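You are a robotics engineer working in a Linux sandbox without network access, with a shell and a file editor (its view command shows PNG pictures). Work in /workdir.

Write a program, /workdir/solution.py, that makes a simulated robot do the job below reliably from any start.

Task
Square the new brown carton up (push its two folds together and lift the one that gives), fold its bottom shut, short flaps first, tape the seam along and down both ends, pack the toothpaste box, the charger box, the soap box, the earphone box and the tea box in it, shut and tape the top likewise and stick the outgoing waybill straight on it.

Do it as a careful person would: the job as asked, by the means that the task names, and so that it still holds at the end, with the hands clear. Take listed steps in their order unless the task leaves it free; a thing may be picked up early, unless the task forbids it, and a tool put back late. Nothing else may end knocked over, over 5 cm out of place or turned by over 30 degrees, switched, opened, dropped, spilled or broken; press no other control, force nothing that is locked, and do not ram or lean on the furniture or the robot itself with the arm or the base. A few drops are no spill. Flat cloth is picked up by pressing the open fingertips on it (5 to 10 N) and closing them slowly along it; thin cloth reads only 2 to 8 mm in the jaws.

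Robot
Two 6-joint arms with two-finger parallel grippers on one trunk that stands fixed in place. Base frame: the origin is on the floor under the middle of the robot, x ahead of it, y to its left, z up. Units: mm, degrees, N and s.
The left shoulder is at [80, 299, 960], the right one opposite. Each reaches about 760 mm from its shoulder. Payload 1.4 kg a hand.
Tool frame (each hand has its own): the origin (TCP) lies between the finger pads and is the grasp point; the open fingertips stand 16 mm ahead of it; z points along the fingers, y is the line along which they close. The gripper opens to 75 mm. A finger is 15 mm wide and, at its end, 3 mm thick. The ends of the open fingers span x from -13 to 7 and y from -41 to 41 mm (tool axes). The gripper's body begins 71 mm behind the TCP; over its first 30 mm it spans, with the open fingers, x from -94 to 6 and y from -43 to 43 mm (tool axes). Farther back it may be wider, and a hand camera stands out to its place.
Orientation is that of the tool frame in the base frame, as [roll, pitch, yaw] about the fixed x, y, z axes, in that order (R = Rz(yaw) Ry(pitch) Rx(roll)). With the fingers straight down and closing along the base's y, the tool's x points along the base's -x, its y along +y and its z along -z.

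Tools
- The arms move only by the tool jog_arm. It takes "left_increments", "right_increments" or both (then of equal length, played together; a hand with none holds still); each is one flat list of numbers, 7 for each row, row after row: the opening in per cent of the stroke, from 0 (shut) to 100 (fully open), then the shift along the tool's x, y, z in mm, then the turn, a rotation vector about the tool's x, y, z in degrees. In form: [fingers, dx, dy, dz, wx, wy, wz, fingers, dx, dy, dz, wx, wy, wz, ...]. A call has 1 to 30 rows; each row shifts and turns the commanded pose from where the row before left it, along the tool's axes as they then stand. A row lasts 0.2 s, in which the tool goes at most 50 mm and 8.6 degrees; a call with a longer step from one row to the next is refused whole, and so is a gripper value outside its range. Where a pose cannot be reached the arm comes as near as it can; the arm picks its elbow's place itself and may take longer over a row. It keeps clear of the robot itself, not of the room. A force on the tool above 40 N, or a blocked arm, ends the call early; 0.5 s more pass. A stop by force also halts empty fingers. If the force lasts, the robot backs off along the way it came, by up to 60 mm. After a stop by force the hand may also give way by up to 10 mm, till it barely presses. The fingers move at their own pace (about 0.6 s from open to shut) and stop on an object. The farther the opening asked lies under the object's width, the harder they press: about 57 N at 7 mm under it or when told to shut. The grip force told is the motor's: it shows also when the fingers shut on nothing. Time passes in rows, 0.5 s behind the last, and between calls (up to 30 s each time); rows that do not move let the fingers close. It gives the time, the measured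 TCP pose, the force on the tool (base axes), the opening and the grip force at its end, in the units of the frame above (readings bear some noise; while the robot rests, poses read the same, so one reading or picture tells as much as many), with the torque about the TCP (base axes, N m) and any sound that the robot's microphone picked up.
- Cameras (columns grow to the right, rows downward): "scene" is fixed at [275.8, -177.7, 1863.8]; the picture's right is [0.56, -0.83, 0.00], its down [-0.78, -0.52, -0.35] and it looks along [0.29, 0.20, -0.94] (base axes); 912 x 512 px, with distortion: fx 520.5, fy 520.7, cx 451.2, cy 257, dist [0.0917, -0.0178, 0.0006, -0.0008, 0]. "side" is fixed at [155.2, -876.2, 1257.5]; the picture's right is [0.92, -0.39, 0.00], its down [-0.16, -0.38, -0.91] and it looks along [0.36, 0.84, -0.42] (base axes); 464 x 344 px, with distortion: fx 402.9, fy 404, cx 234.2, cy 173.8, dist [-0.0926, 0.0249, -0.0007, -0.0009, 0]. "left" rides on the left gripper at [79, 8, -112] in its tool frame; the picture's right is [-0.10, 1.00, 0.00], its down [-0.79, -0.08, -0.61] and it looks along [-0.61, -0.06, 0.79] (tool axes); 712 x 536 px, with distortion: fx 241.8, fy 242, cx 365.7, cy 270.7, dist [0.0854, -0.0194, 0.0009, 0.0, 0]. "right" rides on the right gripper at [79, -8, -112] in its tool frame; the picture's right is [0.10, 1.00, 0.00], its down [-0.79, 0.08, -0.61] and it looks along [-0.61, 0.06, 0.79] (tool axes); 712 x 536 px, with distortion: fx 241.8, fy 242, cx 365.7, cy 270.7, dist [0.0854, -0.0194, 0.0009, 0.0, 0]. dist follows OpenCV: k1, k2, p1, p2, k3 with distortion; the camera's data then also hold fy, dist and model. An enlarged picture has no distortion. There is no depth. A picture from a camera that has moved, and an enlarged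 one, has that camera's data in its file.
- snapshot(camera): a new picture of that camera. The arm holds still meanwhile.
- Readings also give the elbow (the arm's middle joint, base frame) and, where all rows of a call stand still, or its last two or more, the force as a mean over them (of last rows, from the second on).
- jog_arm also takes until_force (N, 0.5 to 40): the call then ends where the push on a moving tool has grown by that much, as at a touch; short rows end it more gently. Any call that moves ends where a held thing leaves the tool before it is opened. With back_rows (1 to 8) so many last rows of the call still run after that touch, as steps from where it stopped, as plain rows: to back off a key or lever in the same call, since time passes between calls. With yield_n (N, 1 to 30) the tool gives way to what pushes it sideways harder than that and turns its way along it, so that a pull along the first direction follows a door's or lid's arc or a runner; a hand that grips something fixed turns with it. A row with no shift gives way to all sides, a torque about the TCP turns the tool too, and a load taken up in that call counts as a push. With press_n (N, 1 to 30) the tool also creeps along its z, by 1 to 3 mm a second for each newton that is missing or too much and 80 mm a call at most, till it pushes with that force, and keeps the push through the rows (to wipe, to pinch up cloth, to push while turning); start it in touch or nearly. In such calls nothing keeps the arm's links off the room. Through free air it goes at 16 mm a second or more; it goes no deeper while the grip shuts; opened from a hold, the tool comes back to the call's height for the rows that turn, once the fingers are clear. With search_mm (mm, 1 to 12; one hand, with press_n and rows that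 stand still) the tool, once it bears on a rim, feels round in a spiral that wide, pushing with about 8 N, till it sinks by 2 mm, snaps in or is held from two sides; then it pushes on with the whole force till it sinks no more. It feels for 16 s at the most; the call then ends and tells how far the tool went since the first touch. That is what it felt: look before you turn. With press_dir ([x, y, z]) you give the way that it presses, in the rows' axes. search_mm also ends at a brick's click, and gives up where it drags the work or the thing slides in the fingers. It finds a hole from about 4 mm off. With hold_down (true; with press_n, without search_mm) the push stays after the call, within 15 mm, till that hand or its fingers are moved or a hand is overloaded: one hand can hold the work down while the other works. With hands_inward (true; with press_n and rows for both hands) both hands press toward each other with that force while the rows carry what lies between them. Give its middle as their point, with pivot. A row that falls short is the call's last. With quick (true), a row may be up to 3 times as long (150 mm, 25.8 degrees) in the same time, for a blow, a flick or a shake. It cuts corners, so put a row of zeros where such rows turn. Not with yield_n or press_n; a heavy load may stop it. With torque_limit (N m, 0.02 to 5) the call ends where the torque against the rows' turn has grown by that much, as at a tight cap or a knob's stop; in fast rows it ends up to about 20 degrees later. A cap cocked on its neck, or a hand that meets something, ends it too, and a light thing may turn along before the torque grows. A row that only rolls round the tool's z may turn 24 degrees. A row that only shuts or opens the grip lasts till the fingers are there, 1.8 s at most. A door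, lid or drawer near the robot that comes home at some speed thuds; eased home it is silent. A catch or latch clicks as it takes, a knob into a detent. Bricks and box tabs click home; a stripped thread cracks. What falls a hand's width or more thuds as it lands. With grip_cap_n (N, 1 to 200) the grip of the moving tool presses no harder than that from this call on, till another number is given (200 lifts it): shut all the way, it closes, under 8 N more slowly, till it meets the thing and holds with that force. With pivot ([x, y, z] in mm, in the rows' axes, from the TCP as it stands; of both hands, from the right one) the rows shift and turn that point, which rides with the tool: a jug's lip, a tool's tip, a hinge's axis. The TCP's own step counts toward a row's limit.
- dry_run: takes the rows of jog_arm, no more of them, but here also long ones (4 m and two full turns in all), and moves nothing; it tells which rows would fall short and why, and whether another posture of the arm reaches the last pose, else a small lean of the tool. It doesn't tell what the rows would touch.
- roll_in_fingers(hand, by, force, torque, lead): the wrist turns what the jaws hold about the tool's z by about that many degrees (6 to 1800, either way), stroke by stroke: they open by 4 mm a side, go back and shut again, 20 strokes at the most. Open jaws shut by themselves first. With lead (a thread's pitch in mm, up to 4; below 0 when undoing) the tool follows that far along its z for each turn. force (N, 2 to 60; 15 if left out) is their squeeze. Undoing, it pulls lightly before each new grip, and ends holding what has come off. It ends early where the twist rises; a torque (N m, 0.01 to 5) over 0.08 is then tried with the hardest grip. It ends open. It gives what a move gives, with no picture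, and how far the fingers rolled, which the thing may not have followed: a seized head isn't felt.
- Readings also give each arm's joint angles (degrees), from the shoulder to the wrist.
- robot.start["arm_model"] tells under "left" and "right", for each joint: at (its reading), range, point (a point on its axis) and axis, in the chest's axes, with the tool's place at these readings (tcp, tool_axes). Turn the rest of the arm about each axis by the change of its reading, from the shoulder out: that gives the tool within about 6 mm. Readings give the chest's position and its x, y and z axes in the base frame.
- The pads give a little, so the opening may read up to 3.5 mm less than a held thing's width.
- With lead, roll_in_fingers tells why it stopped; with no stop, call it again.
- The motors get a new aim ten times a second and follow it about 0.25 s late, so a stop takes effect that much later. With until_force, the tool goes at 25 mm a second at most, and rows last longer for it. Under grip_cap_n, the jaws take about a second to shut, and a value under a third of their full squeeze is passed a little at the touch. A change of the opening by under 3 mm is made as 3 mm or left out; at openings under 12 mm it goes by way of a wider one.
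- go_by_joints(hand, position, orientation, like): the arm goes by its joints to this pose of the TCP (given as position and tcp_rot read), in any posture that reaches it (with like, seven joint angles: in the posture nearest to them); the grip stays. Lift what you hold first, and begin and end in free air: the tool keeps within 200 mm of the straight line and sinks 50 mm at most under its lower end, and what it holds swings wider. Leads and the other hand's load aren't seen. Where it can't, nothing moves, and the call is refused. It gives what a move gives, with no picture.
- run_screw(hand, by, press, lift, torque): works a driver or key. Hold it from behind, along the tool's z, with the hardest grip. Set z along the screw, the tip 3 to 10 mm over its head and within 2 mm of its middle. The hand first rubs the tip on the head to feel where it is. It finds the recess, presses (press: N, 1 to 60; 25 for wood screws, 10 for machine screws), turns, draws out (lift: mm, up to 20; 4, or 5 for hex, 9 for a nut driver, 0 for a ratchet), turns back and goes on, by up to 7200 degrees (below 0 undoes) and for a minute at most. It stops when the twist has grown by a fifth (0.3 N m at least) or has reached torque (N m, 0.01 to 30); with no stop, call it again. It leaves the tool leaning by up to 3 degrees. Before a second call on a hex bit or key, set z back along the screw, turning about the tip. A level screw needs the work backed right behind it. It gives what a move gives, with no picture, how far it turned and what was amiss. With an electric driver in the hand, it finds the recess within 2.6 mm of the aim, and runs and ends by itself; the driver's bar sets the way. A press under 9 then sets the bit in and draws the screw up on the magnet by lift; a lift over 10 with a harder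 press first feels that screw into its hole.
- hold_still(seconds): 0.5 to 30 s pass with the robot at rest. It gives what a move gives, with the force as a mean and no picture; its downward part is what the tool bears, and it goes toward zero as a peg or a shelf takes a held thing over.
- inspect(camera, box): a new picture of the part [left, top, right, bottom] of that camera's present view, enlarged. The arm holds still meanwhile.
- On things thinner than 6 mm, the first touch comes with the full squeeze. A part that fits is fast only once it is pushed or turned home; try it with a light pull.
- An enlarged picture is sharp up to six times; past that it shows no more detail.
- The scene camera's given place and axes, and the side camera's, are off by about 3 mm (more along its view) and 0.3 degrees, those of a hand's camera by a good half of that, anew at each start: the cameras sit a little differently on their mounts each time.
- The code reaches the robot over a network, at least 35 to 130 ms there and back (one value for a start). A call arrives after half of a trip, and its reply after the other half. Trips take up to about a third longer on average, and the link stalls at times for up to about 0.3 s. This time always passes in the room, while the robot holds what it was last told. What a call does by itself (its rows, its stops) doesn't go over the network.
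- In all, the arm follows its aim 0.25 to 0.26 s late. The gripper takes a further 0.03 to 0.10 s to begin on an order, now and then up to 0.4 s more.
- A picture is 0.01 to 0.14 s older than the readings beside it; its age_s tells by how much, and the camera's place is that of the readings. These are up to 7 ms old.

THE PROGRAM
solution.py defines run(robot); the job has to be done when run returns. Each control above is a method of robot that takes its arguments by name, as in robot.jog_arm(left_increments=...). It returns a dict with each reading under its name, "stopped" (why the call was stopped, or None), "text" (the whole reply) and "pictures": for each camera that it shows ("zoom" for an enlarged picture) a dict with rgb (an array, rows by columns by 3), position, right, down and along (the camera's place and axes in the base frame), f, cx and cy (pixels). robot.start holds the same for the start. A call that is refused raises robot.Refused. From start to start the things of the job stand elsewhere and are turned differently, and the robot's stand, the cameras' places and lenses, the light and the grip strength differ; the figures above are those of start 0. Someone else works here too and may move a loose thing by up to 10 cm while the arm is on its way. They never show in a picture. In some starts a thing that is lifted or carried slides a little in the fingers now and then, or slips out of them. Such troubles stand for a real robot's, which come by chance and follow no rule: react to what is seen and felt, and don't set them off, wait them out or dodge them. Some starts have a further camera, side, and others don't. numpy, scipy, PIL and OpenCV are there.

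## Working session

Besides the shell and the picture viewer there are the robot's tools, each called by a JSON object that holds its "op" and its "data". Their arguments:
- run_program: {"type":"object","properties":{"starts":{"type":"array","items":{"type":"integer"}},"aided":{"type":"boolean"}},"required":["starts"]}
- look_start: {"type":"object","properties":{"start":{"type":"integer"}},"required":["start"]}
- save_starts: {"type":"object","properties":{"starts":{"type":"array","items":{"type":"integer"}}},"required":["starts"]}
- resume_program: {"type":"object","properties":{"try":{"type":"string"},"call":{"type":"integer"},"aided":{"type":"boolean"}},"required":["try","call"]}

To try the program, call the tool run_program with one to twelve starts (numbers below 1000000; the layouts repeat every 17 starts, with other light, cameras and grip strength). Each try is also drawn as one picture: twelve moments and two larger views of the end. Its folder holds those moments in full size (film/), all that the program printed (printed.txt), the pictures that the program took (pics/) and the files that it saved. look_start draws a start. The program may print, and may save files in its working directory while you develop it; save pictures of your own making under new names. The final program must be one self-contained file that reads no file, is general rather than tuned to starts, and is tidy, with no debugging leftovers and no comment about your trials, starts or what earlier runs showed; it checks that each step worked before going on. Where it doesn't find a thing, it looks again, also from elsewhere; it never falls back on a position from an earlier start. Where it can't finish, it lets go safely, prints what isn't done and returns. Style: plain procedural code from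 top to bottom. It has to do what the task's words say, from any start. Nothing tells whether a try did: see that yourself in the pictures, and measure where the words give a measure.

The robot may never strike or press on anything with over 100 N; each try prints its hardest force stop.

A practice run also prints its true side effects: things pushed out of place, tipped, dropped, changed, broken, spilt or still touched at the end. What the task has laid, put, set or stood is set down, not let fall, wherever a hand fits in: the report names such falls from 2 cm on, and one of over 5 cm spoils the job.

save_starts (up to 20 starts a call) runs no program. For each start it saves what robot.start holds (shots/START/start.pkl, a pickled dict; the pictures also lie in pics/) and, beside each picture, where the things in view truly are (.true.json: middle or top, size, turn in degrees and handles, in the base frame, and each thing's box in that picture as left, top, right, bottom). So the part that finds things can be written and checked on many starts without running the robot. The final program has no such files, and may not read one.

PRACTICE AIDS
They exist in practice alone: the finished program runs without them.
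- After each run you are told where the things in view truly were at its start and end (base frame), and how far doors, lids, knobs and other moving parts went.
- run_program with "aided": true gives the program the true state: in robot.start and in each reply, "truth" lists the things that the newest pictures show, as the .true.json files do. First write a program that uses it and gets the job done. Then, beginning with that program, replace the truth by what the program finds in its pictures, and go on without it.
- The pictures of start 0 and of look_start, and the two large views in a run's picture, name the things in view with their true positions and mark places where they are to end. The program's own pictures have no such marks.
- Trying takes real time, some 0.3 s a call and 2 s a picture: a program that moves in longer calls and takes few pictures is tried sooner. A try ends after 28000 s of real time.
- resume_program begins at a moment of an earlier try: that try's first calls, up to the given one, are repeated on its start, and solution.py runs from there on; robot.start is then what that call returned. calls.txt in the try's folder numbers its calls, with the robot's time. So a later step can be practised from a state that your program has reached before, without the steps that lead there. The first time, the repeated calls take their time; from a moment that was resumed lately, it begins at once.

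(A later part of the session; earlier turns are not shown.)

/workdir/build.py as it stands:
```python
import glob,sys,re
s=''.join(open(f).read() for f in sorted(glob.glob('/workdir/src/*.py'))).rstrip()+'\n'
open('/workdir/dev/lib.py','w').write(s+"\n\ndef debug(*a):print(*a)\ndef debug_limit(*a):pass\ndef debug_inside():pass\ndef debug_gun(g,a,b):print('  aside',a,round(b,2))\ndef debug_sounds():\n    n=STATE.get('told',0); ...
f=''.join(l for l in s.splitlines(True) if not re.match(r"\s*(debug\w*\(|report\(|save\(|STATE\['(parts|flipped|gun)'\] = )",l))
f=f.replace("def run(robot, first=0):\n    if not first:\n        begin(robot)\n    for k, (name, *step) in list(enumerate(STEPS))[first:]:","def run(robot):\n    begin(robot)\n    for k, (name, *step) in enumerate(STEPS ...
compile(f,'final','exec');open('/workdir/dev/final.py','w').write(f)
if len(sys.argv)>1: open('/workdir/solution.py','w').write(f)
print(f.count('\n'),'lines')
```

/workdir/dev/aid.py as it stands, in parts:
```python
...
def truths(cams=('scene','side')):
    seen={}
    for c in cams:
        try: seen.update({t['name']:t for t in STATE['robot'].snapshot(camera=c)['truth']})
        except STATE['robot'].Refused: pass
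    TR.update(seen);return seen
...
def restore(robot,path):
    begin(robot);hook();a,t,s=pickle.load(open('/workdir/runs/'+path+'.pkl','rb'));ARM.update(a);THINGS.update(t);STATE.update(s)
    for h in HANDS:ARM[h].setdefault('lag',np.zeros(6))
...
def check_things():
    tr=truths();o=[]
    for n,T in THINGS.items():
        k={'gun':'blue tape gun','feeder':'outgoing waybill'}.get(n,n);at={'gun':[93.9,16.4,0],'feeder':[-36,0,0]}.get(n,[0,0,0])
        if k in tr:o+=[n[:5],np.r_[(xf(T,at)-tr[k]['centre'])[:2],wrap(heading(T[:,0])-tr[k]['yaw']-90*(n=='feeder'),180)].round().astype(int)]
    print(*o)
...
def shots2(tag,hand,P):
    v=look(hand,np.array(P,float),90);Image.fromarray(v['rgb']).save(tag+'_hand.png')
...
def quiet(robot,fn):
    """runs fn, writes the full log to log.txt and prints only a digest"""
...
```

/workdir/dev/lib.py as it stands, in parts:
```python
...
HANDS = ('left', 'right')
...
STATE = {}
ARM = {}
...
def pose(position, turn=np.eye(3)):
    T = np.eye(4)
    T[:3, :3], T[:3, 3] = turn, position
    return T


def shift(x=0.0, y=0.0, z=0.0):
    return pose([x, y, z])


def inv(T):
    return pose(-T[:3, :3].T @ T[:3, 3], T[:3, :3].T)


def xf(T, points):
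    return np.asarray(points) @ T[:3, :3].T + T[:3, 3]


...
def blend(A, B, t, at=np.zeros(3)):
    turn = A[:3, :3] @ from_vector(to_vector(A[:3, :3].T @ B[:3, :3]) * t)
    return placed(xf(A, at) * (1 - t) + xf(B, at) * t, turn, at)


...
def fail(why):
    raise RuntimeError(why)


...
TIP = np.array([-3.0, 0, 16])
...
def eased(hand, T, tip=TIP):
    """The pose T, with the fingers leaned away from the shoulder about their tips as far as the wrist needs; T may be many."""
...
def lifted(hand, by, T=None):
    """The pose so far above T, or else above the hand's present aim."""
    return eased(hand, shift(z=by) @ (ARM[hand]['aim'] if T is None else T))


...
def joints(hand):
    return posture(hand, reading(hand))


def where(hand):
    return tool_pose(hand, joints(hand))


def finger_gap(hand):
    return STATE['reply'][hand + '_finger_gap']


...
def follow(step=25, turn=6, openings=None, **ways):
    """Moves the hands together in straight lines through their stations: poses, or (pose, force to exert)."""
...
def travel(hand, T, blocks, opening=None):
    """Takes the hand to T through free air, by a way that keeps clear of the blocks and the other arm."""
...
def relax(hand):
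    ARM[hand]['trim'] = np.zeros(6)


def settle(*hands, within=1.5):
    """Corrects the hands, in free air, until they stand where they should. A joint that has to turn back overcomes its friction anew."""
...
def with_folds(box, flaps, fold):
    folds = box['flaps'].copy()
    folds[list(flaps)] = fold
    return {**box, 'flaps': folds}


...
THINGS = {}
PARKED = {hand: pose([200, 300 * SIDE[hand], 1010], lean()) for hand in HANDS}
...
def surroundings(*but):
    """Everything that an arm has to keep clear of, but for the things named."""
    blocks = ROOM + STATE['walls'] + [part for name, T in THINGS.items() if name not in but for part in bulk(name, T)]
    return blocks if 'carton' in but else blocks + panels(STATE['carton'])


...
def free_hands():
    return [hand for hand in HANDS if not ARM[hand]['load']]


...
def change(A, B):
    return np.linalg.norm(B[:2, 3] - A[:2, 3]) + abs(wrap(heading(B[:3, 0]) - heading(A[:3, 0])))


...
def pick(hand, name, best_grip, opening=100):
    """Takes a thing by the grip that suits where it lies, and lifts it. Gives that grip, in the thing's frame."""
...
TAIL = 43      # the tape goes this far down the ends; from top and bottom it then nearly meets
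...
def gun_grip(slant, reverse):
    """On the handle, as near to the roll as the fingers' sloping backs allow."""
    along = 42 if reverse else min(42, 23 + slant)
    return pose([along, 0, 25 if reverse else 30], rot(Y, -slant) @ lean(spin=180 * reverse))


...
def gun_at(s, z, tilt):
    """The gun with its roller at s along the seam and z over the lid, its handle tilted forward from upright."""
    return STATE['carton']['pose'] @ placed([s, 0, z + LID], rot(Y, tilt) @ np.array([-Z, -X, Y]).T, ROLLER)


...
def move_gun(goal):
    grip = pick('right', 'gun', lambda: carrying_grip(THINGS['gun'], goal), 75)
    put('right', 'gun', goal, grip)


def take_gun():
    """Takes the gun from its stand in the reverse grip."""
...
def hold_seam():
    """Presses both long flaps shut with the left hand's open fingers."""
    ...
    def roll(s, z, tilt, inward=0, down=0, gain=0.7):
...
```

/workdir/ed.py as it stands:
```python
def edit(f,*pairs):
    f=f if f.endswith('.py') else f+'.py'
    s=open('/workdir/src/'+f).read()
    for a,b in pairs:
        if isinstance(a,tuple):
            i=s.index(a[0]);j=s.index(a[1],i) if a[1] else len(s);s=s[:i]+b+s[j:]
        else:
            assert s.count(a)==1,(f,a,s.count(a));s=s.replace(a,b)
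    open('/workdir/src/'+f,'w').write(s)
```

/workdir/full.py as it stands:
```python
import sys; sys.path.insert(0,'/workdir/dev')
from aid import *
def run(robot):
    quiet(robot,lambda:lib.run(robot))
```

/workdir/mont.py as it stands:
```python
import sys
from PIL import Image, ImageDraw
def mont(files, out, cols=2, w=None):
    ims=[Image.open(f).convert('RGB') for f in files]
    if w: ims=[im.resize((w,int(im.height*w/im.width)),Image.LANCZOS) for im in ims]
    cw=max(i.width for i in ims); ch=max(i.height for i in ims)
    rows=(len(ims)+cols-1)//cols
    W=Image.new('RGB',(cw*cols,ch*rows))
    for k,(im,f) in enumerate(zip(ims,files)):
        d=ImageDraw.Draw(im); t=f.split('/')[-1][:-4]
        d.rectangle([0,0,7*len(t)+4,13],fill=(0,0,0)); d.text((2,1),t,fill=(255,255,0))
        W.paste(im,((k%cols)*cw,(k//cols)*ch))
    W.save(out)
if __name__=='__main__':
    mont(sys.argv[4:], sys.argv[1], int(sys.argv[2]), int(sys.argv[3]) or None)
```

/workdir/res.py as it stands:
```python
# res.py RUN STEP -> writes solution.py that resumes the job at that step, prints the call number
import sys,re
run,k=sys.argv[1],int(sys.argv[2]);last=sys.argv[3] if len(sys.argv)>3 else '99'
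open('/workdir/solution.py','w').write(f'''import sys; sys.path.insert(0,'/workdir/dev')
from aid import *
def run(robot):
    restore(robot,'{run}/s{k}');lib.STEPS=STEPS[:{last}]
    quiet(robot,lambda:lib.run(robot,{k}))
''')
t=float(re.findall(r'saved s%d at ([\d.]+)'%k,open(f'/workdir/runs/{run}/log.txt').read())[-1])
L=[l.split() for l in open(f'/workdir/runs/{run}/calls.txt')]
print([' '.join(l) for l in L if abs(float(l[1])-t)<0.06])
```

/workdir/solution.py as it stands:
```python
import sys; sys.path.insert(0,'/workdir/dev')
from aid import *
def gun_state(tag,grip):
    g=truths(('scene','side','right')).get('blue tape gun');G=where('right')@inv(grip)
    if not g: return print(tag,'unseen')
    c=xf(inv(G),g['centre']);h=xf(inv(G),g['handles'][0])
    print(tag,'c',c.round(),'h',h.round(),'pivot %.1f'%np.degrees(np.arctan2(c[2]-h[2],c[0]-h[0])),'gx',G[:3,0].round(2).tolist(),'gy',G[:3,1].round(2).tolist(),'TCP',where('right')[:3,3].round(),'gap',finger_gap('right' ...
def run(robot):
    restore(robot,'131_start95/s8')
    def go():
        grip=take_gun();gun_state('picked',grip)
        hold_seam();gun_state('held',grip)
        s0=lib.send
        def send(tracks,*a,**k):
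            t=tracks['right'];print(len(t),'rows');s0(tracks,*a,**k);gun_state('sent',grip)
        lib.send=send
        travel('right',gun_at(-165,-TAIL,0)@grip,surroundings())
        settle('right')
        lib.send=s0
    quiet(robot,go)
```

{"op": "resume_program", "data": {"try": "131_start95", "call": 438, "aided": true}}

```text
start 95: the program ran to its end; ended at 589 s after 45 calls; force stops 0; side effects: send carton back bottom is still touched; send carton front bottom is still touched; send gun is still touched; picture: runs/135_start95/film.png
truly, at the start (base frame, mm): new brown carton middle [478.0, 118.0, 752.0], turned -89.0 degrees; toothpaste box middle [331.0, 329.0, 767.0], turned -89.0 degrees; new brown carton inside top [433.0, 118.0, 828.0], turned -89.0 degrees; charger box middle [673.0, 205.0, 767.0], turned 64.0 degrees; soap box middle [715.0, 365.0, 765.0], turned 126.0 degrees; earphone box middle [451.0, 366.0, 764.0], turned -98.0 degrees; tea box middle [541.0, 412.0, 770.0], turned -83.0 degrees; outgoing waybill middle [457.0, -440.0, 825.0], turned -91.0 degrees; new brown carton back bottom flap middle [391.0, -33.0, 761.0], turned to 0.0 degrees (shut 90.0, open 0.0); new brown carton right bottom flap middle [395.0, -68.0, 754.0], turned to -0.0 degrees (shut 90.0, open 0.0); new brown carton left bottom flap middle [392.0, 152.0, 758.0], turned to 0.0 degrees (shut 90.0, open 0.0); new brown carton front bottom flap middle [389.0, 117.0, 752.0], turned to 0.0 degrees (shut 90.0, open 0.0); new brown carton back wall middle [480.0, -31.0, 761.0], turned to 178.0 degrees (shut 90.0, open 0.0); new brown carton right wall middle [480.0, -67.0, 754.0], turned to 2.0 degrees (shut 90.0, open 0.0); door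 lever middle [139.0, 572.0, 1021.0], turned to -0.0 degrees (shut 0.0, open 40.0); new brown carton left wall middle [477.0, 154.0, 758.0], turned to 2.0 degrees (shut 90.0, open 0.0)
truly, at the end (base frame, mm): new brown carton middle [353.0, -118.0, 876.0], turned -35.0 degrees; toothpaste box middle [358.0, 397.0, 767.0], turned 91.0 degrees; new brown carton inside top [397.0, -55.0, 921.0], turned -35.0 degrees; charger box middle [673.0, 205.0, 767.0], turned 64.0 degrees; soap box middle [715.0, 365.0, 765.0], turned 126.0 degrees; earphone box middle [451.0, 366.0, 764.0], turned -98.0 degrees; tea box middle [541.0, 412.0, 770.0], turned -83.0 degrees; outgoing waybill middle [457.0, -440.0, 825.0], turned -91.0 degrees; new brown carton left bottom flap middle [338.0, -15.0, 923.0], turned to 90.3 degrees (shut 90.0, open 0.0); blue tape gun middle [580.0, -174.0, 1024.0], turned 167.0 degrees; new brown carton front bottom flap middle [375.0, -86.0, 927.0], turned to 90.4 degrees (shut 90.0, open 0.0); new brown carton back bottom flap middle [424.0, -27.0, 927.0], turned to 90.2 degrees (shut 90.0, open 0.0); new brown carton left wall middle [308.0, 8.0, 876.0], turned to 87.6 degrees (shut 90.0, open 0.0); new brown carton back wall middle [446.0, 4.0, 876.0], turned to 92.4 degrees (shut 90.0, open 0.0); new brown carton right bottom flap middle [461.0, -98.0, 922.0], turned to 91.3 degrees (shut 90.0, open 0.0); new brown carton left top flap middle [309.0, 8.0, 791.0], turned to 1.1 degrees (shut 90.0, open 0.0)
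truly, parts that move: new brown carton back bottom flap turns from 90 (shut) to 0 (open) degrees: 0 at the start, 0 to 90.2 on the way, 90.2 at the end; new brown carton right bottom flap turns from 90 (shut) to 0 (open) degrees: -0 at the start, -0 to 91.4 on the way, 91.3 at the end; new brown carton left bottom flap turns from 90 (shut) to 0 (open) degrees: 0 at the start, 0 to 90.4 on the way, 90.3 at the end; new brown carton front bottom flap turns from 90 (shut) to 0 (open) degrees: 0 at the start, 0 to 90.4 on the way, 90.4 at the end; new brown carton back wall turns from 90 (shut) to 0 (open) degrees: 178 at the start, 92.1 to 178 on the way, 92.4 at the end; new brown carton right wall turns from 90 (shut) to 0 (open) degrees: 2 at the start, 2 to 87.9 on the way, 87.9 at the end; door lever turns from 0 (shut) to 40 (open) degrees: -0 at the start, -0 to -0 on the way, -0 at the end; new brown carton left wall turns from 90 (shut) to 0 (open) degrees: 2 at the start, 2 to 87.9 on the way, 87.6 at the end
picked c [78. 30. 22.] h [-15.  11.  22.] pivot -0.1 gx [0.33, -0.94, 0.01] gy [0.94, 0.33, 0.02] TCP [ 568. -296.  837.] gap 21.7 59.1 [1.4, -0.6, -7.5]
held c [78. 29. 22.] h [-16.  11.  22.] pivot -0.1 gx [0.33, -0.94, 0.01] gy [0.94, 0.33, 0.02] TCP [ 569. -296.  839.] gap 21.7 59.0 [0.3, 0.9, -5.3]
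26 rows
sent c [92. 15. 13.] h [-2. -1. 13.] pivot 0.2 gx [-0.03, 0.01, -1.0] gy [0.81, -0.59, -0.03] TCP [ 563. -174. 1067.] gap 21.7 59.2 [7.2, 0.9, -3.8]
1 rows
sent c [93. 15. 14.] h [-1. -0. 13.] pivot 0.7 gx [-0.01, -0.0, -1.0] gy [0.81, -0.59, -0.0] TCP [ 562. -174. 1073.] gap 21.7 58.8 [-1.1, 0.3, -5.9]
1 rows
sent c [93. 15. 14.] h [-1. -1. 13.] pivot 0.6 gx [-0.0, 0.0, -1.0] gy [0.81, -0.59, -0.0] TCP [ 562. -174. 1075.] gap 21.7 59.3 [1.1, 0.0, -5.1]
 | cuts 0 retries 0 | held th 87.5 [400 -56 875] az 145 xz 0 Z [  0   0 100] fl [90 91 90 90] [-9  6 -8] [-6 -1 -7] give 124 38
```

```bash
cd /workdir && python - <<'EOF'
from ed import edit
edit('j_tape',
('''def seen_grip(grip, least):
    """The grip, corrected by how far aside the scene camera sees the orange band on the gun's roll and roller."""''',
'''def seen_aside(grip):
    """How far aside of where the grip should have it the scene camera sees the orange band on the gun's roll and roller, and how clearly."""'''),
('''    if band.max() > least:
        grip = shift(z=40 - np.argmax(band)) @ grip
    return grip
''','''    return np.argmax(band) - 40, band.max()
'''),
('''    travel('right', gun_at(-165, -TAIL, 0) @ grip, surroundings())
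    settle('right')
    grip, start = seen_grip(grip, 0.08), len(STATE['heard'])
''','''    def give_up(why):
        roll(-165, -TAIL, 0, gain=0)
        follow(10, left=[ARM['left']['aim'], lifted('left', 60)])
        STATE['carton'] = with_folds(STATE['carton'], (2, 3), 53)
        fail(why)

    travel('right', gun_at(-165, -TAIL, 0) @ grip, surroundings())
    settle('right')
    aside, clear = seen_aside(grip)
    if (clear < 0.13 or abs(aside) > 16) and STATE['retries'] < 3:
        give_up('the gun has slid in the fingers')
    grip, start = shift(z=-aside * (clear > 0.08)) @ grip, len(STATE['heard'])
'''),
("        fail('the tape does not stick')","        give_up('the tape does not stick')"),
('''        grip = grip if k % 2 else seen_grip(grip, 0.18)
''','''        if k % 2 == 0:
            aside, clear = seen_aside(grip)
            grip = shift(z=-aside * (clear > 0.18)) @ grip
'''))
edit('c_room',
(('def back_off(hand):','    if ARM[hand][\'held\'] is None and'),
'''def back_off(hand):
    """Opens fingers that pinch something, and draws them back and up as far as the arm can."""
    if np.linalg.norm(xf(ARM[hand]['aim'], TIP) - xf(PARKED[hand], TIP)) < 30:
        return
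'''))
edit('m_run',
('''            ARM[hand].update(held=None, load=None, weight=[])
        with suppress(RuntimeError):
            back_off(hand)
''','''            ARM[hand].update(held=None, load=None, weight=[])
        relax(hand)
    with suppress(RuntimeError):
        follow(12, **{hand: where(hand) for hand in HANDS})
    for hand in HANDS:
        with suppress(RuntimeError):
            back_off(hand)
'''),
('for retries in range(4):','for retries in range(5):'))
edit('i_pick',("    travel(hand, lifted(hand, 45, T @ grip), surroundings())\n    settle(hand)\n    follow(8","    travel(hand, lifted(hand, 60, T @ grip), surroundings())\n    settle(hand)\n    follow(8"))
EOF
python build.py; grep -n "back_off\|seen_grip" src/*; python res.py 131_start103 8 9
```

```text
2466 lines
src/c_room.py:73:def back_off(hand):
src/e_find.py:88:        back_off(hand)
src/m_run.py:19:            back_off(hand)
['391 493.9 s jog_arm']
```

{"op": "resume_program", "data": {"try": "131_start103", "call": 391, "aided": true}}

```text
start 103: the program ran to its end; ended at 735 s after 173 calls; force stops 0; side effects: none; picture: runs/136_start103/film.png
truly, at the start (base frame, mm): toothpaste box middle [337.0, 377.0, 767.0], turned -102.0 degrees; new brown carton inside top [498.0, 149.0, 828.0], turned -103.0 degrees; charger box middle [432.0, 334.0, 767.0], turned -159.0 degrees; soap box middle [501.0, 439.0, 765.0], turned 71.0 degrees; earphone box middle [554.0, 339.0, 764.0], turned 0.0 degrees; tea box middle [604.0, 479.0, 770.0], turned -55.0 degrees; outgoing waybill middle [537.0, -392.0, 825.0], turned -95.0 degrees; new brown carton back bottom flap middle [422.0, 13.0, 761.0], turned to 0.0 degrees (shut 90.0, open 0.0); new brown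 carton right bottom flap middle [418.0, -22.0, 754.0], turned to -0.0 degrees (shut 90.0, open 0.0); new brown carton left bottom flap middle [467.0, 192.0, 758.0], turned to 0.0 degrees (shut 90.0, open 0.0); new brown carton front bottom flap middle [455.0, 159.0, 752.0], turned to 0.0 degrees (shut 90.0, open 0.0); new brown carton right wall middle [501.0, -41.0, 754.0], turned to 2.0 degrees (shut 90.0, open 0.0); new brown carton back wall middle [509.0, -7.0, 761.0], turned to 178.0 degrees (shut 90.0, open 0.0); door lever middle [139.0, 622.0, 1021.0], turned to -0.0 degrees (shut 0.0, open 40.0); new brown carton left wall middle [549.0, 174.0, 758.0], turned to 2.0 degrees (shut 90.0, open 0.0); new brown carton back top flap middle [596.0, -26.0, 761.0], turned to 0.0 degrees (shut 90.0, open 0.0)
truly, at the end (base frame, mm): new brown carton middle [352.0, -132.0, 876.0], turned -32.0 degrees; toothpaste box middle [337.0, 377.0, 767.0], turned -102.0 degrees; new brown carton inside top [393.0, -66.0, 921.0], turned -32.0 degrees; charger box middle [432.0, 334.0, 767.0], turned -159.0 degrees; soap box middle [501.0, 439.0, 765.0], turned 71.0 degrees; earphone box middle [554.0, 339.0, 764.0], turned 0.0 degrees; tea box middle [604.0, 479.0, 770.0], turned -55.0 degrees; outgoing waybill middle [537.0, -392.0, 825.0], turned -95.0 degrees; new brown carton front bottom flap middle [369.0, -106.0, 950.0], turned to 53.3 degrees (shut 90.0, open 0.0); new brown carton left bottom flap middle [332.0, -30.0, 922.0], turned to 91.2 degrees (shut 90.0, open 0.0); new brown carton front top flap middle [353.0, -131.0, 788.0], turned to 1.5 degrees (shut 90.0, open 0.0); door lever middle [139.0, 622.0, 1021.0], turned to -0.0 degrees (shut 0.0, open 40.0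); new brown carton left wall middle [300.0, -9.0, 876.0], turned to 87.8 degrees (shut 90.0, open 0.0); new brown carton right bottom flap middle [458.0, -105.0, 923.0], turned to 90.3 degrees (shut 90.0, open 0.0); blue tape gun middle [428.0, -308.0, 779.0], turned 37.0 degrees; new brown carton back bottom flap middle [422.0, -30.0, 950.0], turned to 53.3 degrees (shut 90.0, open 0.0)
truly, parts that move: new brown carton back bottom flap turns from 90 (shut) to 0 (open) degrees: 0 at the start, -11.2 to 90.4 on the way, 53.3 at the end; new brown carton right bottom flap turns from 90 (shut) to 0 (open) degrees: -0 at the start, -0 to 148.8 on the way, 90.3 at the end; new brown carton left bottom flap turns from 90 (shut) to 0 (open) degrees: 0 at the start, 0 to 150 on the way, 91.2 at the end; new brown carton front bottom flap turns from 90 (shut) to 0 (open) degrees: 0 at the start, 0 to 90.4 on the way, 53.3 at the end; new brown carton right wall turns from 90 (shut) to 0 (open) degrees: 2 at the start, 2 to 135 on the way, 87.8 at the end; new brown carton back wall turns from 90 (shut) to 0 (open) degrees: 178 at the start, 45 to 178 on the way, 92.2 at the end; door lever turns from 0 (shut) to 40 (open) degrees: -0 at the start, -0 to -0 on the way, -0 at the end; new brown carton left wall turns from 90 (shut) to 0 (open) degrees: 2 at the start, 2 to 135 on the way, 87.8 at the end
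STEP 8 tape the bottom | cuts 0 retries 6 | Stopped: the right arm cannot reach [ 399. -353.  859.].
```

```bash
cd /workdir && cut -c1-200 runs/136_start103/log.txt; grep -n "back_off" -B12 -A6 src/e_find.py
```

```text
STEP 8 tape the bottom
  near gun 0.6 [-3.  2.] -1
hold the gun 18 0
  near gun 0.63 [2. 2.] 0
  alike 0.94 645.0
  alike 0.9 532.0
  gap 31.6 [ 1.8 -3.3  1.1]
again pick
  near gun 0.54 [-4.  4.] -3
hold the gun 18 0
  near gun 0.64 [5. 2.] 0
  gap 22.6 [10.7  2.4  7.4]
hold the seam 71 45
  outline 160 0.86
held th 89.1 [385 -59 875] az 148 xz 0 Z [  0   0 100] fl [91 91 90 90] [-10   9  -9] [-2 -1 -7] give 108 25
saved gun at 550.5
  aside -39 0.11 | seen y -40 true roll -20 roller -44
  roll [-165.   -1.  -42.] 0
again: the gun has slid in the fingers
  found [400. -66.] 148.4 90.0 [90. 90. 53. 53.  0.  0.  0.  0.] 0.89
rest th 88.2 [392 -64 875] az 148 xz 0 Z [  0   0 100] fl [91 90 53 53] [-2  0  1] [-1  2  3] give 2 3
  near gun 0.6 [15.  6.] -5
hold the gun 12 1
  near gun 0.64 [3. 2.] 0
  alike 0.94 721.0
  alike 0.91 526.0
  gap 22.2 [7.  2.  4.8]
hold the seam 70 45
  outline 160 0.92
held th 88.1 [391 -65 875] az 148 xz 0 Z [  0   0 100] fl [91 90 90 90] [ -6   8 -10] [-1  1 -1] give 112 29
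saved gun at 635.8
  aside -16 0.03 | seen y -15 true roll -24 roller -51
  roll [-165.    1.  -43.] 0
again: the gun has slid in the fingers
  found [401. -69.] 148.6 87.1 [90. 90. 53. 53.  0.  0.  0.  0.] 0.99
rest th 87.8 [395 -68 875] az 148 xz 0 Z [  0   0 100] fl [91 90 53 53] [-3 -1 -1] [-1  1  2] give 1 3
  near gun 0.62 [19.  6.] -6
hold the gun 5 3
again: the right arm cannot reach [ 398. -352.  859.]
  found [401. -68.] 148.4 87.0 [90. 90. 53. 53.  0.  0.  0.  0.] 1.0
rest th 87.8 [395 -68 875] az 148 xz 0 Z [  0   0 100] fl [91 90 53 53] [-1 -2 -1] [-2  2  2] give 3 5
  near gun 0.64 [ 1. -2.] 0
hold the gun 6 3
again: the right arm cannot reach [ 399. -353.  859.]
  found [401. -68.] 148.5 87.0 [90. 90. 53. 53.  0.  0.  0.  0.] 1.0
rest th 87.8 [395 -68 875] az 148 xz 0 Z [  0   0 100] fl [91 90 53 53] [-1 -3  1] [-1  2  1] give 4 5
  near gun 0.65 [0. 0.] 0
hold the gun 6 3
again: the right arm cannot reach [ 399. -353.  859.]
Stopped: the right arm cannot reach [ 399. -353.  859.]. Not done: tape the bottom
76-    fail('the carton is not to be seen as it should stand')
77-
78-
79-def carton_moved():
80-    """Tells whether the carton's outline has left its known place; if so, finds it again with the arms away."""
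81-    box = STATE['carton']
82-    seen = carton_outline(look('scene', box['pose'][:3, 3], 280), box, 110)
83-    debug('  outline', len(seen[1]), np.mean(np.abs(ray_gaps([seen], panels(box))) < 6).round(2) if len(seen[1]) else 0)
84-    if len(seen[1]) < 25 or np.mean(np.abs(ray_gaps([seen], panels(box))) < 6) > 0.6:
85-        return False
86-    debug('again, moved')
87-    for hand in free_hands():
88:        back_off(hand)
89-        park(hand)
90-    find_carton(leeway=80)
91-    return True
92-
93-
94-def beside_arms(view):
```

```bash
cd /workdir && cat > solution.py <<'EOF'
import sys; sys.path.insert(0,'/workdir/dev')
from aid import *
def gun_state(tag,grip):
    g=truths(('scene','side','right')).get('blue tape gun');G=where('right')@inv(grip)
    if not g: return print(tag,'unseen')
    c=xf(inv(G),g['centre']);h=xf(inv(G),g['handles'][0])
    print(tag,'c',c.round(),'h',h.round(),'pivot %.1f'%np.degrees(np.arctan2(c[2]-h[2],c[0]-h[0])),'gx',G[:3,0].round(2).tolist(),'gy',G[:3,1].round(2).tolist(),'TCP',where('right')[:3,3].round(),'gap',finger_gap('right'),STATE['reply']['right_grip_force'],STATE['reply']['right_contact_force'],'q',joints('right').round())
def run(robot):
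    restore(robot,'131_start103/s8')
    def go():
        f0=lib.fingers;n=[0]
        def fingers(*a,**k):
            if k.get('right')==0 and 'gun' in THINGS:
                n[0]+=1;check_things();gun_state('before',gun_grip(0,True));shots2('b%d'%n[0],'right',xf(THINGS['gun'],[42,0,30]))
                f0(*a,**k);gun_state('after',gun_grip(0,True));shots2('a%d'%n[0],'right',xf(THINGS['gun'],[42,0,30]))
            else:f0(*a,**k)
        lib.fingers=fingers
        print('errors',ARM['right']['errors'])
        grip=take_gun();gun_state('picked',grip)
        hold_seam();gun_state('held',grip)
        s0=lib.send
        def send(tracks,*a,**k):
            t=tracks['right']
            for i in range(0,len(t),4):
                s0({'right':t[i:i+4]});gun_state('row %d'%i,grip)
        lib.send=send
        travel('right',gun_at(-165,-TAIL,0)@grip,surroundings())
        lib.send=s0
    quiet(robot,go)
EOF
```

```text
(no output)
```

{"op": "resume_program", "data": {"try": "131_start103", "call": 391, "aided": true}}

```text
start 103: the program ran to its end; ended at 584 s after 128 calls; force stops 0; side effects: send carton back bottom is still touched; send carton front bottom is still touched; send gun is still touched; picture: runs/137_start103/film.png
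truly, at the start (base frame, mm): toothpaste box middle [337.0, 377.0, 767.0], turned -102.0 degrees; new brown carton inside top [498.0, 149.0, 828.0], turned -103.0 degrees; charger box middle [432.0, 334.0, 767.0], turned -159.0 degrees; soap box middle [501.0, 439.0, 765.0], turned 71.0 degrees; earphone box middle [554.0, 339.0, 764.0], turned 0.0 degrees; tea box middle [604.0, 479.0, 770.0], turned -55.0 degrees; outgoing waybill middle [537.0, -392.0, 825.0], turned -95.0 degrees; new brown carton back bottom flap middle [422.0, 13.0, 761.0], turned to 0.0 degrees (shut 90.0, open 0.0); new brown carton right bottom flap middle [418.0, -22.0, 754.0], turned to -0.0 degrees (shut 90.0, open 0.0); new brown carton left bottom flap middle [467.0, 192.0, 758.0], turned to 0.0 degrees (shut 90.0, open 0.0); new brown carton front bottom flap middle [455.0, 159.0, 752.0], turned to 0.0 degrees (shut 90.0, open 0.0); new brown carton right wall middle [501.0, -41.0, 754.0], turned to 2.0 degrees (shut 90.0, open 0.0); new brown carton back wall middle [509.0, -7.0, 761.0], turned to 178.0 degrees (shut 90.0, open 0.0); door lever middle [139.0, 622.0, 1021.0], turned to -0.0 degrees (shut 0.0, open 40.0); new brown carton left wall middle [549.0, 174.0, 758.0], turned to 2.0 degrees (shut 90.0, open 0.0); new brown carton back top flap middle [596.0, -26.0, 761.0], turned to 0.0 degrees (shut 90.0, open 0.0)
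truly, at the end (base frame, mm): new brown carton middle [344.0, -124.0, 876.0], turned -32.0 degrees; toothpaste box middle [337.0, 377.0, 767.0], turned -102.0 degrees; new brown carton inside top [385.0, -59.0, 921.0], turned -32.0 degrees; charger box middle [432.0, 334.0, 767.0], turned -159.0 degrees; soap box middle [501.0, 439.0, 765.0], turned 71.0 degrees; earphone box middle [554.0, 339.0, 764.0], turned 0.0 degrees; tea box middle [604.0, 479.0, 770.0], turned -55.0 degrees; outgoing waybill middle [537.0, -392.0, 825.0], turned -95.0 degrees; new brown carton left bottom flap middle [323.0, -21.0, 922.0], turned to 91.3 degrees (shut 90.0, open 0.0); blue tape gun middle [573.0, -162.0, 1010.0], turned 73.0 degrees; new brown carton front bottom flap middle [364.0, -92.0, 927.0], turned to 90.4 degrees (shut 90.0, open 0.0); new brown carton back bottom flap middle [407.0, -27.0, 927.0], turned to 90.4 degrees (shut 90.0, open 0.0); new brown carton left wall middle [291.0, 0.0, 876.0], turned to 89.1 degrees (shut 90.0, open 0.0); new brown carton back wall middle [427.0, 5.0, 876.0], turned to 90.9 degrees (shut 90.0, open 0.0); new brown carton right bottom flap middle [448.0, -98.0, 923.0], turned to 90.8 degrees (shut 90.0, open 0.0); new brown carton left top flap middle [291.0, 0.0, 791.0], turned to 1.0 degrees (shut 90.0, open 0.0)
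truly, parts that move: new brown carton back bottom flap turns from 90 (shut) to 0 (open) degrees: 0 at the start, 0 to 90.4 on the way, 90.4 at the end; new brown carton right bottom flap turns from 90 (shut) to 0 (open) degrees: -0 at the start, -0 to 90.8 on the way, 90.8 at the end; new brown carton left bottom flap turns from 90 (shut) to 0 (open) degrees: 0 at the start, 0 to 91.3 on the way, 91.3 at the end; new brown carton front bottom flap turns from 90 (shut) to 0 (open) degrees: 0 at the start, 0 to 90.4 on the way, 90.4 at the end; new brown carton right wall turns from 90 (shut) to 0 (open) degrees: 2 at the start, 2 to 89.4 on the way, 89.4 at the end; new brown carton back wall turns from 90 (shut) to 0 (open) degrees: 178 at the start, 90.6 to 178 on the way, 90.9 at the end; door lever turns from 0 (shut) to 40 (open) degrees: -0 at the start, -0 to -0 on the way, -0 at the end; new brown carton left wall turns from 90 (shut) to 0 (open) degrees: 2 at the start, 2 to 89.4 on the way, 89.1 at the end
2, 0.17] gy [-0.66, 0.69, -0.29] TCP [ 350. -361.  840.] gap 21.8 55.6 [1.6, 0.1, -5.7] q [-20.  -3. 147.  17.  87. 111.]
row 0 c [91. 19. 22.] h [-0.  2. 40.] pivot -11.1 gx [0.6, 0.77, 0.21] gy [-0.57, 0.59, -0.56] TCP [ 431. -390.  901.] gap 21.8 56.4 [-0.8, -2.1, -4.1] q [-18.  -1. 139.   6.  91. 109.]
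row 4 c [93. 20. 22.] h [ 1.  2. 40.] pivot -11.0 gx [0.53, 0.82, 0.22] gy [-0.4, 0.47, -0.79] TCP [ 493. -416.  983.] gap 21.8 56.1 [-5.4, 1.8, -5.4] q [-18.  -1. 131.  -5.  93. 106.]
row 8 c [94. 20. 23.] h [ 2.  3. 40.] pivot -10.6 gx [0.47, 0.85, 0.23] gy [-0.16, 0.33, -0.93] TCP [ 538. -434. 1085.] gap 21.8 56.1 [0.1, -1.2, -2.3] q [-18.   0. 122. -15.  96. 103.]
row 12 c [94. 19. 24.] h [ 2.  3. 40.] pivot -10.1 gx [0.44, 0.87, 0.22] gy [0.12, 0.18, -0.98] TCP [ 555. -439. 1190.] gap 21.8 56.0 [-6.1, 0.6, -8.2] q [-17.   1. 114. -26.  99. 100.]
row 16 c [95. 19. 23.] h [ 2.  2. 41.] pivot -10.6 gx [0.36, 0.93, 0.08] gy [0.18, 0.01, -0.98] TCP [ 568. -417. 1230.] gap 21.8 55.8 [-5.7, 2.2, -6.6] q [-15.   3. 109. -32.  95.  91.]
row 20 c [96. 18. 23.] h [ 4.  1. 40.] pivot -10.6 gx [0.18, 0.96, -0.21] gy [0.1, -0.23, -0.97] TCP [ 585. -368. 1200.] gap 21.8 55.6 [-5.0, 0.0, -7.9] q [-13.   5. 109. -32.  85.  76.]
row 24 c [96. 16. 22.] h [ 4. -1. 39.] pivot -10.7 gx [-0.01, 0.88, -0.47] gy [0.12, -0.47, -0.88] TCP [ 593. -320. 1168.] gap 21.8 55.6 [-3.2, 0.4, -5.1] q [-10.   8. 109. -33.  75.  60.]
row 28 c [97. 13. 22.] h [ 4. -3. 39.] pivot -10.7 gx [-0.17, 0.71, -0.69] gy [0.24, -0.64, -0.73] TCP [ 594. -277. 1138.] gap 21.8 55.8 [-7.8, 0.7, -5.9] q [ -7.  11. 108. -33.  65.  45.]
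row 32 c [96. 11. 22.] h [ 4. -5. 39.] pivot -10.7 gx [-0.24, 0.47, -0.85] gy [0.43, -0.73, -0.52] TCP [ 589. -237. 1110.] gap 21.8 55.7 [-4.7, 0.5, -4.5] q [ -5.  14. 108. -33.  54.  30.]
row 36 c [95. 11. 21.] h [ 3. -6. 38.] pivot -10.7 gx [-0.21, 0.27, -0.94] gy [0.6, -0.72, -0.35] TCP [ 582. -208. 1091.] gap 21.8 55.6 [-3.2, -0.2, -4.3] q [ -3.  16. 108. -34.  46.  18.]
row 40 c [95.  9. 20.] h [ 2. -6. 38.] pivot -10.9 gx [-0.15, 0.12, -0.98] gy [0.74, -0.65, -0.19] TCP [ 574. -183. 1074.] gap 21.8 56.2 [-1.7, -0.1, -5.2] q [ -1.  18. 107. -34.  39.   7.]
row 44 c [93. 10. 20.] h [ 0. -7. 37.] pivot -10.8 gx [-0.04, 0.0, -1.0] gy [0.84, -0.54, -0.03] TCP [ 564. -161. 1061.] gap 21.8 55.8 [-6.1, 0.2, -5.0] q [  1.  20. 107. -35.  32.  -3.]
 | cuts 0 retries 1 | held th 89.1 [385 -59 875] az 148 xz 0 Z [  0   0 100] fl [91 91 90 90] [-7  7 -8] [-3 -3 -9] give 113 28
```

```bash
cd /workdir && head -22 runs/137_start103/log.txt | cut -c1-220; python mont.py view/m.png 2 600 runs/137_start103/b1_hand.png runs/137_start103/a1_hand.png runs/137_start103/b2_hand.png runs/137_start103/a2_hand.png
```

```text
  near gun 0.59 [-4.  2.] -1
hold the gun 18 0
  near gun 0.63 [3. 3.] 0
  alike 0.94 667.0
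  alike 0.89 533.0
tooth [11 -6  0] soap  [ 8 -3  0] earph [ 9 -4 -1] tea b [ 7 -4 -1] feede [ 6 -1  0] charg [ 8 -3  0] gun [-1  3 -4]
  gap 31.6 [ 3.5 -3.2  3. ]
again pick
  near gun 0.54 [-3.  4.] -4
hold the gun 18 0
  near gun 0.64 [5. 1.] 1
tooth [11 -6  0] soap  [ 8 -3  0] earph [ 9 -4 -1] tea b [ 7 -4 -1] feede [ 6 -1  0] charg [ 8 -3  0] gun [ 4  2 -2]
  gap 22.2 [7.  2.3 6.2]
hold the seam 71 45
  outline 160 0.82
held th 89.1 [385 -59 875] az 148 xz 0 Z [  0   0 100] fl [91 91 90 90] [-7  7 -8] [-3 -3 -9] give 113 28
```

View /workdir/view/m.png

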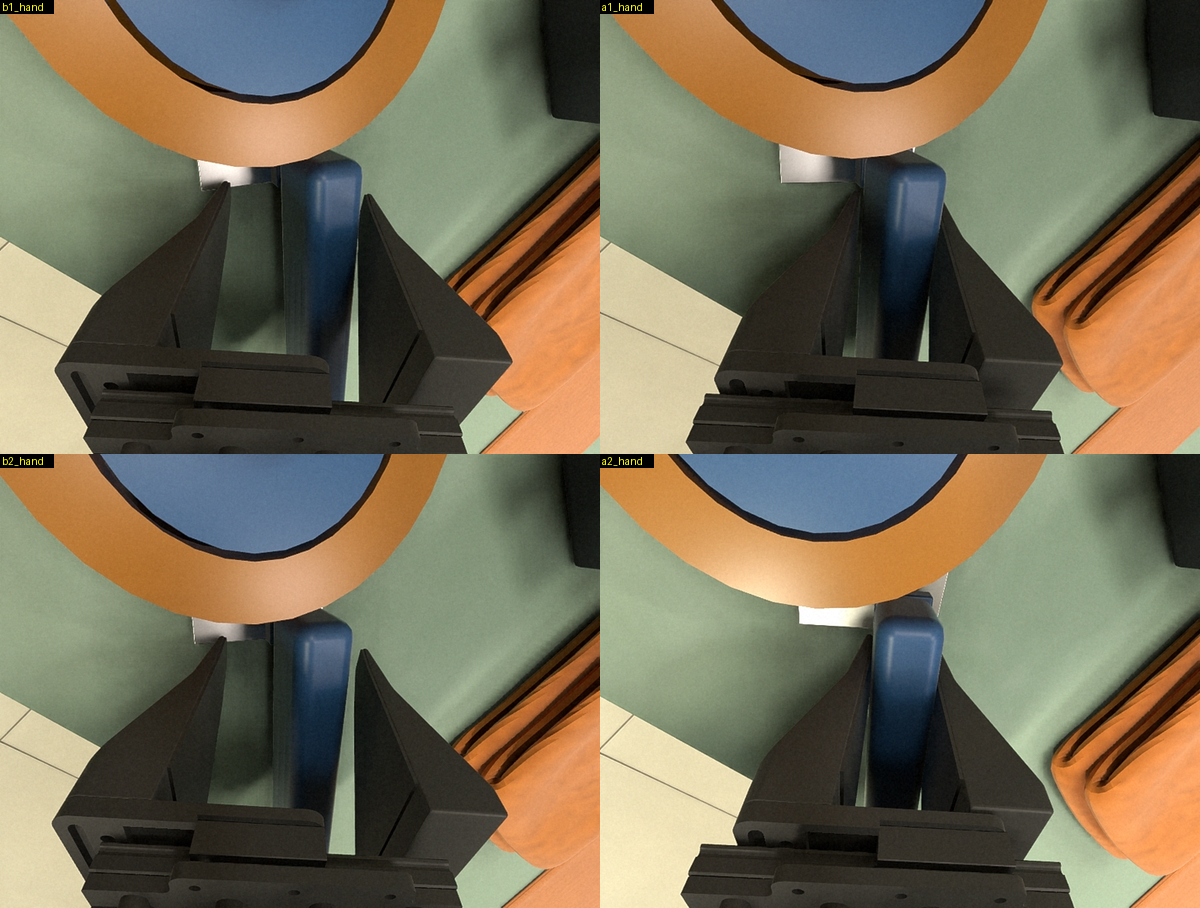

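```bash
cd /workdir && head -8 runs/137_start103/printed.txt | cut -c1-260
```

```text
errors [-0.6 -0.3  0.5 -1.   0.9  0.7  0.7 -0.4  2.1 -1.8  2.   3.5]
before c [92. 13. 21.] h [  1. -13.  31.] pivot -6.6 gx [0.61, 0.76, 0.21] gy [-0.67, 0.64, -0.37] TCP [ 356. -363.  777.] gap 56.2 0.0 [2.1, -0.8, 3.0] q [-22.  14. 156. -15.  85. 107.]
after c [96. 17. 23.] h [ 3. -0. 35.] pivot -7.7 gx [0.62, 0.76, 0.19] gy [-0.67, 0.64, -0.38] TCP [ 354. -366.  777.] gap 31.6 55.5 [0.4, -0.2, 4.0] q [-22.  14. 156. -14.  86. 107.]
before c [91. 14. 23.] h [-1. -9. 35.] pivot -7.4 gx [0.66, 0.73, 0.2] gy [-0.66, 0.68, -0.31] TCP [ 358. -359.  776.] gap 56.6 0.1 [-1.0, -0.8, 9.5] q [-20.  14. 153.  -9.  86. 111.]
after c [94. 19. 25.] h [ 2. -0. 40.] pivot -8.8 gx [0.66, 0.72, 0.23] gy [-0.65, 0.69, -0.31] TCP [ 362. -358.  781.] gap 22.2 55.9 [-1.9, 0.4, 10.8] q [-20.  14. 153.  -9.  85. 112.]
picked c [92. 19. 23.] h [ 1.  2. 40.] pivot -10.8 gx [0.68, 0.72, 0.17] gy [-0.66, 0.69, -0.29] TCP [ 350. -361.  839.] gap 21.8 56.5 [0.5, 0.7, -8.9] q [-20.  -3. 147.  16.  87. 112.]
held c [92. 20. 22.] h [ 0.  2. 40.] pivot -11.3 gx [0.67, 0.72, 0.17] gy [-0.66, 0.69, -0.29] TCP [ 350. -361.  840.] gap 21.8 55.6 [1.6, 0.1, -5.7] q [-20.  -3. 147.  17.  87. 111.]
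row 0 c [91. 19. 22.] h [-0.  2. 40.] pivot -11.1 gx [0.6, 0.77, 0.21] gy [-0.57, 0.59, -0.56] TCP [ 431. -390.  901.] gap 21.8 56.4 [-0.8, -2.1, -4.1] q [-18.  -1. 139.   6.  91. 109.]
```

```bash
cd /workdir && python - <<'EOF'
from ed import edit
edit('i_pick',
('''    for height in (48, 20, 0):
        follow(12 if height > 20 else 8, **{hand: lifted(hand, height, THINGS[name] @ grip)})
''','''    low = THINGS[name] @ grip
    for height in (48, 20, 0):
        follow(12 if height > 20 else 8, **{hand: blend(low, lifted(hand, 85, low), height / 85, TIP)})
'''))
edit('j_tape',
('''    grip = pick('right', 'gun', best_grip, 75)
    ARM''','''    if STATE['retries'] and change(THINGS['gun'], STATE['stand']) > 20:
        move_gun(STATE['stand'])
    grip = pick('right', 'gun', best_grip, 75)
    ARM'''))
edit('e_find',('''    for hand in free_hands():
        back_off(hand)
''','''    for hand in free_hands():
        relax(hand)
        back_off(hand)
'''))
EOF
python build.py
python res.py 131_start103 8 9
```

```text
2470 lines
['391 493.9 s jog_arm']
```

{"op": "resume_program", "data": {"try": "131_start103", "call": 391, "aided": true}}

```text
start 103: the program ran to its end; ended at 635 s after 108 calls; force stops 0; side effects: none; picture: runs/138_start103/film.png
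truly, at the start (base frame, mm): toothpaste box middle [337.0, 377.0, 767.0], turned -102.0 degrees; new brown carton inside top [498.0, 149.0, 828.0], turned -103.0 degrees; charger box middle [432.0, 334.0, 767.0], turned -159.0 degrees; soap box middle [501.0, 439.0, 765.0], turned 71.0 degrees; earphone box middle [554.0, 339.0, 764.0], turned 0.0 degrees; tea box middle [604.0, 479.0, 770.0], turned -55.0 degrees; outgoing waybill middle [537.0, -392.0, 825.0], turned -95.0 degrees; new brown carton back bottom flap middle [422.0, 13.0, 761.0], turned to 0.0 degrees (shut 90.0, open 0.0); new brown carton right bottom flap middle [418.0, -22.0, 754.0], turned to -0.0 degrees (shut 90.0, open 0.0); new brown carton left bottom flap middle [467.0, 192.0, 758.0], turned to 0.0 degrees (shut 90.0, open 0.0); new brown carton front bottom flap middle [455.0, 159.0, 752.0], turned to 0.0 degrees (shut 90.0, open 0.0); new brown carton right wall middle [501.0, -41.0, 754.0], turned to 2.0 degrees (shut 90.0, open 0.0); new brown carton back wall middle [509.0, -7.0, 761.0], turned to 178.0 degrees (shut 90.0, open 0.0); door lever middle [139.0, 622.0, 1021.0], turned to -0.0 degrees (shut 0.0, open 40.0); new brown carton left wall middle [549.0, 174.0, 758.0], turned to 2.0 degrees (shut 90.0, open 0.0); new brown carton back top flap middle [596.0, -26.0, 761.0], turned to 0.0 degrees (shut 90.0, open 0.0)
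truly, at the end (base frame, mm): new brown carton middle [348.0, -124.0, 876.0], turned -31.0 degrees; toothpaste box middle [337.0, 377.0, 767.0], turned -102.0 degrees; new brown carton inside top [387.0, -58.0, 921.0], turned -31.0 degrees; charger box middle [432.0, 334.0, 767.0], turned -159.0 degrees; soap box middle [501.0, 439.0, 765.0], turned 71.0 degrees; earphone box middle [554.0, 339.0, 764.0], turned 0.0 degrees; tea box middle [604.0, 479.0, 770.0], turned -55.0 degrees; outgoing waybill middle [537.0, -392.0, 825.0], turned -95.0 degrees; new brown carton front bottom flap middle [367.0, -92.0, 927.0], turned to 90.3 degrees (shut 90.0, open 0.0); blue tape gun middle [373.0, -325.0, 779.0], turned 50.0 degrees; new brown carton left bottom flap middle [324.0, -22.0, 922.0], turned to 91.2 degrees (shut 90.0, open 0.0); new brown carton front top flap middle [348.0, -123.0, 788.0], turned to 1.6 degrees (shut 90.0, open 0.0); door lever middle [139.0, 622.0, 1021.0], turned to -0.0 degrees (shut 0.0, open 40.0); new brown carton right bottom flap middle [452.0, -96.0, 923.0], turned to 90.3 degrees (shut 90.0, open 0.0); new brown carton left wall middle [292.0, -2.0, 876.0], turned to 88.8 degrees (shut 90.0, open 0.0); new brown carton back bottom flap middle [409.0, -26.0, 927.0], turned to 90.3 degrees (shut 90.0, open 0.0)
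truly, parts that move: new brown carton back bottom flap turns from 90 (shut) to 0 (open) degrees: 0 at the start, 0 to 90.4 on the way, 90.3 at the end; new brown carton right bottom flap turns from 90 (shut) to 0 (open) degrees: -0 at the start, -0 to 91 on the way, 90.3 at the end; new brown carton left bottom flap turns from 90 (shut) to 0 (open) degrees: 0 at the start, 0 to 91.3 on the way, 91.2 at the end; new brown carton front bottom flap turns from 90 (shut) to 0 (open) degrees: 0 at the start, 0 to 90.4 on the way, 90.3 at the end; new brown carton right wall turns from 90 (shut) to 0 (open) degrees: 2 at the start, 2 to 89.4 on the way, 88.8 at the end; new brown carton back wall turns from 90 (shut) to 0 (open) degrees: 178 at the start, 90.6 to 178 on the way, 91.2 at the end; door lever turns from 0 (shut) to 40 (open) degrees: -0 at the start, -0 to -0 on the way, -0 at the end; new brown carton left wall turns from 90 (shut) to 0 (open) degrees: 2 at the start, 2 to 89.4 on the way, 88.8 at the end
STEP 8 tape the bottom | cuts 0 retries 0 | Done.
```

```bash
cd /workdir && grep -v "^  roll" runs/138_start103/log.txt | cut -c1-200
```

```text
STEP 8 tape the bottom
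  near gun 0.59 [-3.  2.] -1
hold the gun 18 0
  near gun 0.64 [2. 2.] 0
  alike 0.86 627.0
  alike 0.74 571.0
  gap 21.8 [ 0.5 -0.   0.2]
hold the seam 71 45
  outline 160 0.9
held th 88.8 [386 -59 875] az 148 xz 0 Z [  0   0 100] fl [91 91 90 90] [-8  8 -7] [-2 -1 -3] give 113 24
saved gun at 528.0
  aside -4 0.22 | seen y -5 true roll -8 roller -10
first part th 88.8 [386 -59 875] az 148 xz 0 Z [  0   0 100] fl [91 91 90 90] [-6  9 -9] [-1  0  0] give 112 36
hold the lid 41 676
  aside 1 0.17 | seen y 2 true roll -0 roller -1
  aside 2 0.21 | seen y 0 true roll -2 roller -4
  aside 0 0.26 | seen y -1 true roll -4 roller -6
second part th 88.8 [386 -59 875] az 148 xz -0 Z [  0   0 100] fl [91 91 90 90] [ 1  1 -1] [ 1 -2  1] give 65 27
saved edge at 581.6
far wall th 88.9 [388 -59 875] az 149 xz -0 Z [  0   0 100] fl [91 90 90 90] [ 0  1 -2] [2 3 1] give 70 27
cut th 88.8 [388 -59 875] az 149 xz 0 Z [  0   0 100] fl [91 90 90 90] [1 1 1] [-3 -3 -5] give 6 39
  found [394. -59.] 149.4 88.3 [90. 90. 90. 90.  0.  0.  0.  0.] 1.0
taped th 88.8 [388 -59 875] az 149 xz 0 Z [  0   0 100] fl [91 90 90 90] [-3 -1  0] [-1  0  2] give 3 2
saved s9 at 634.0
Done.
```

```bash
cd /workdir && cp full.py solution.py
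```

```text
(no output)
```

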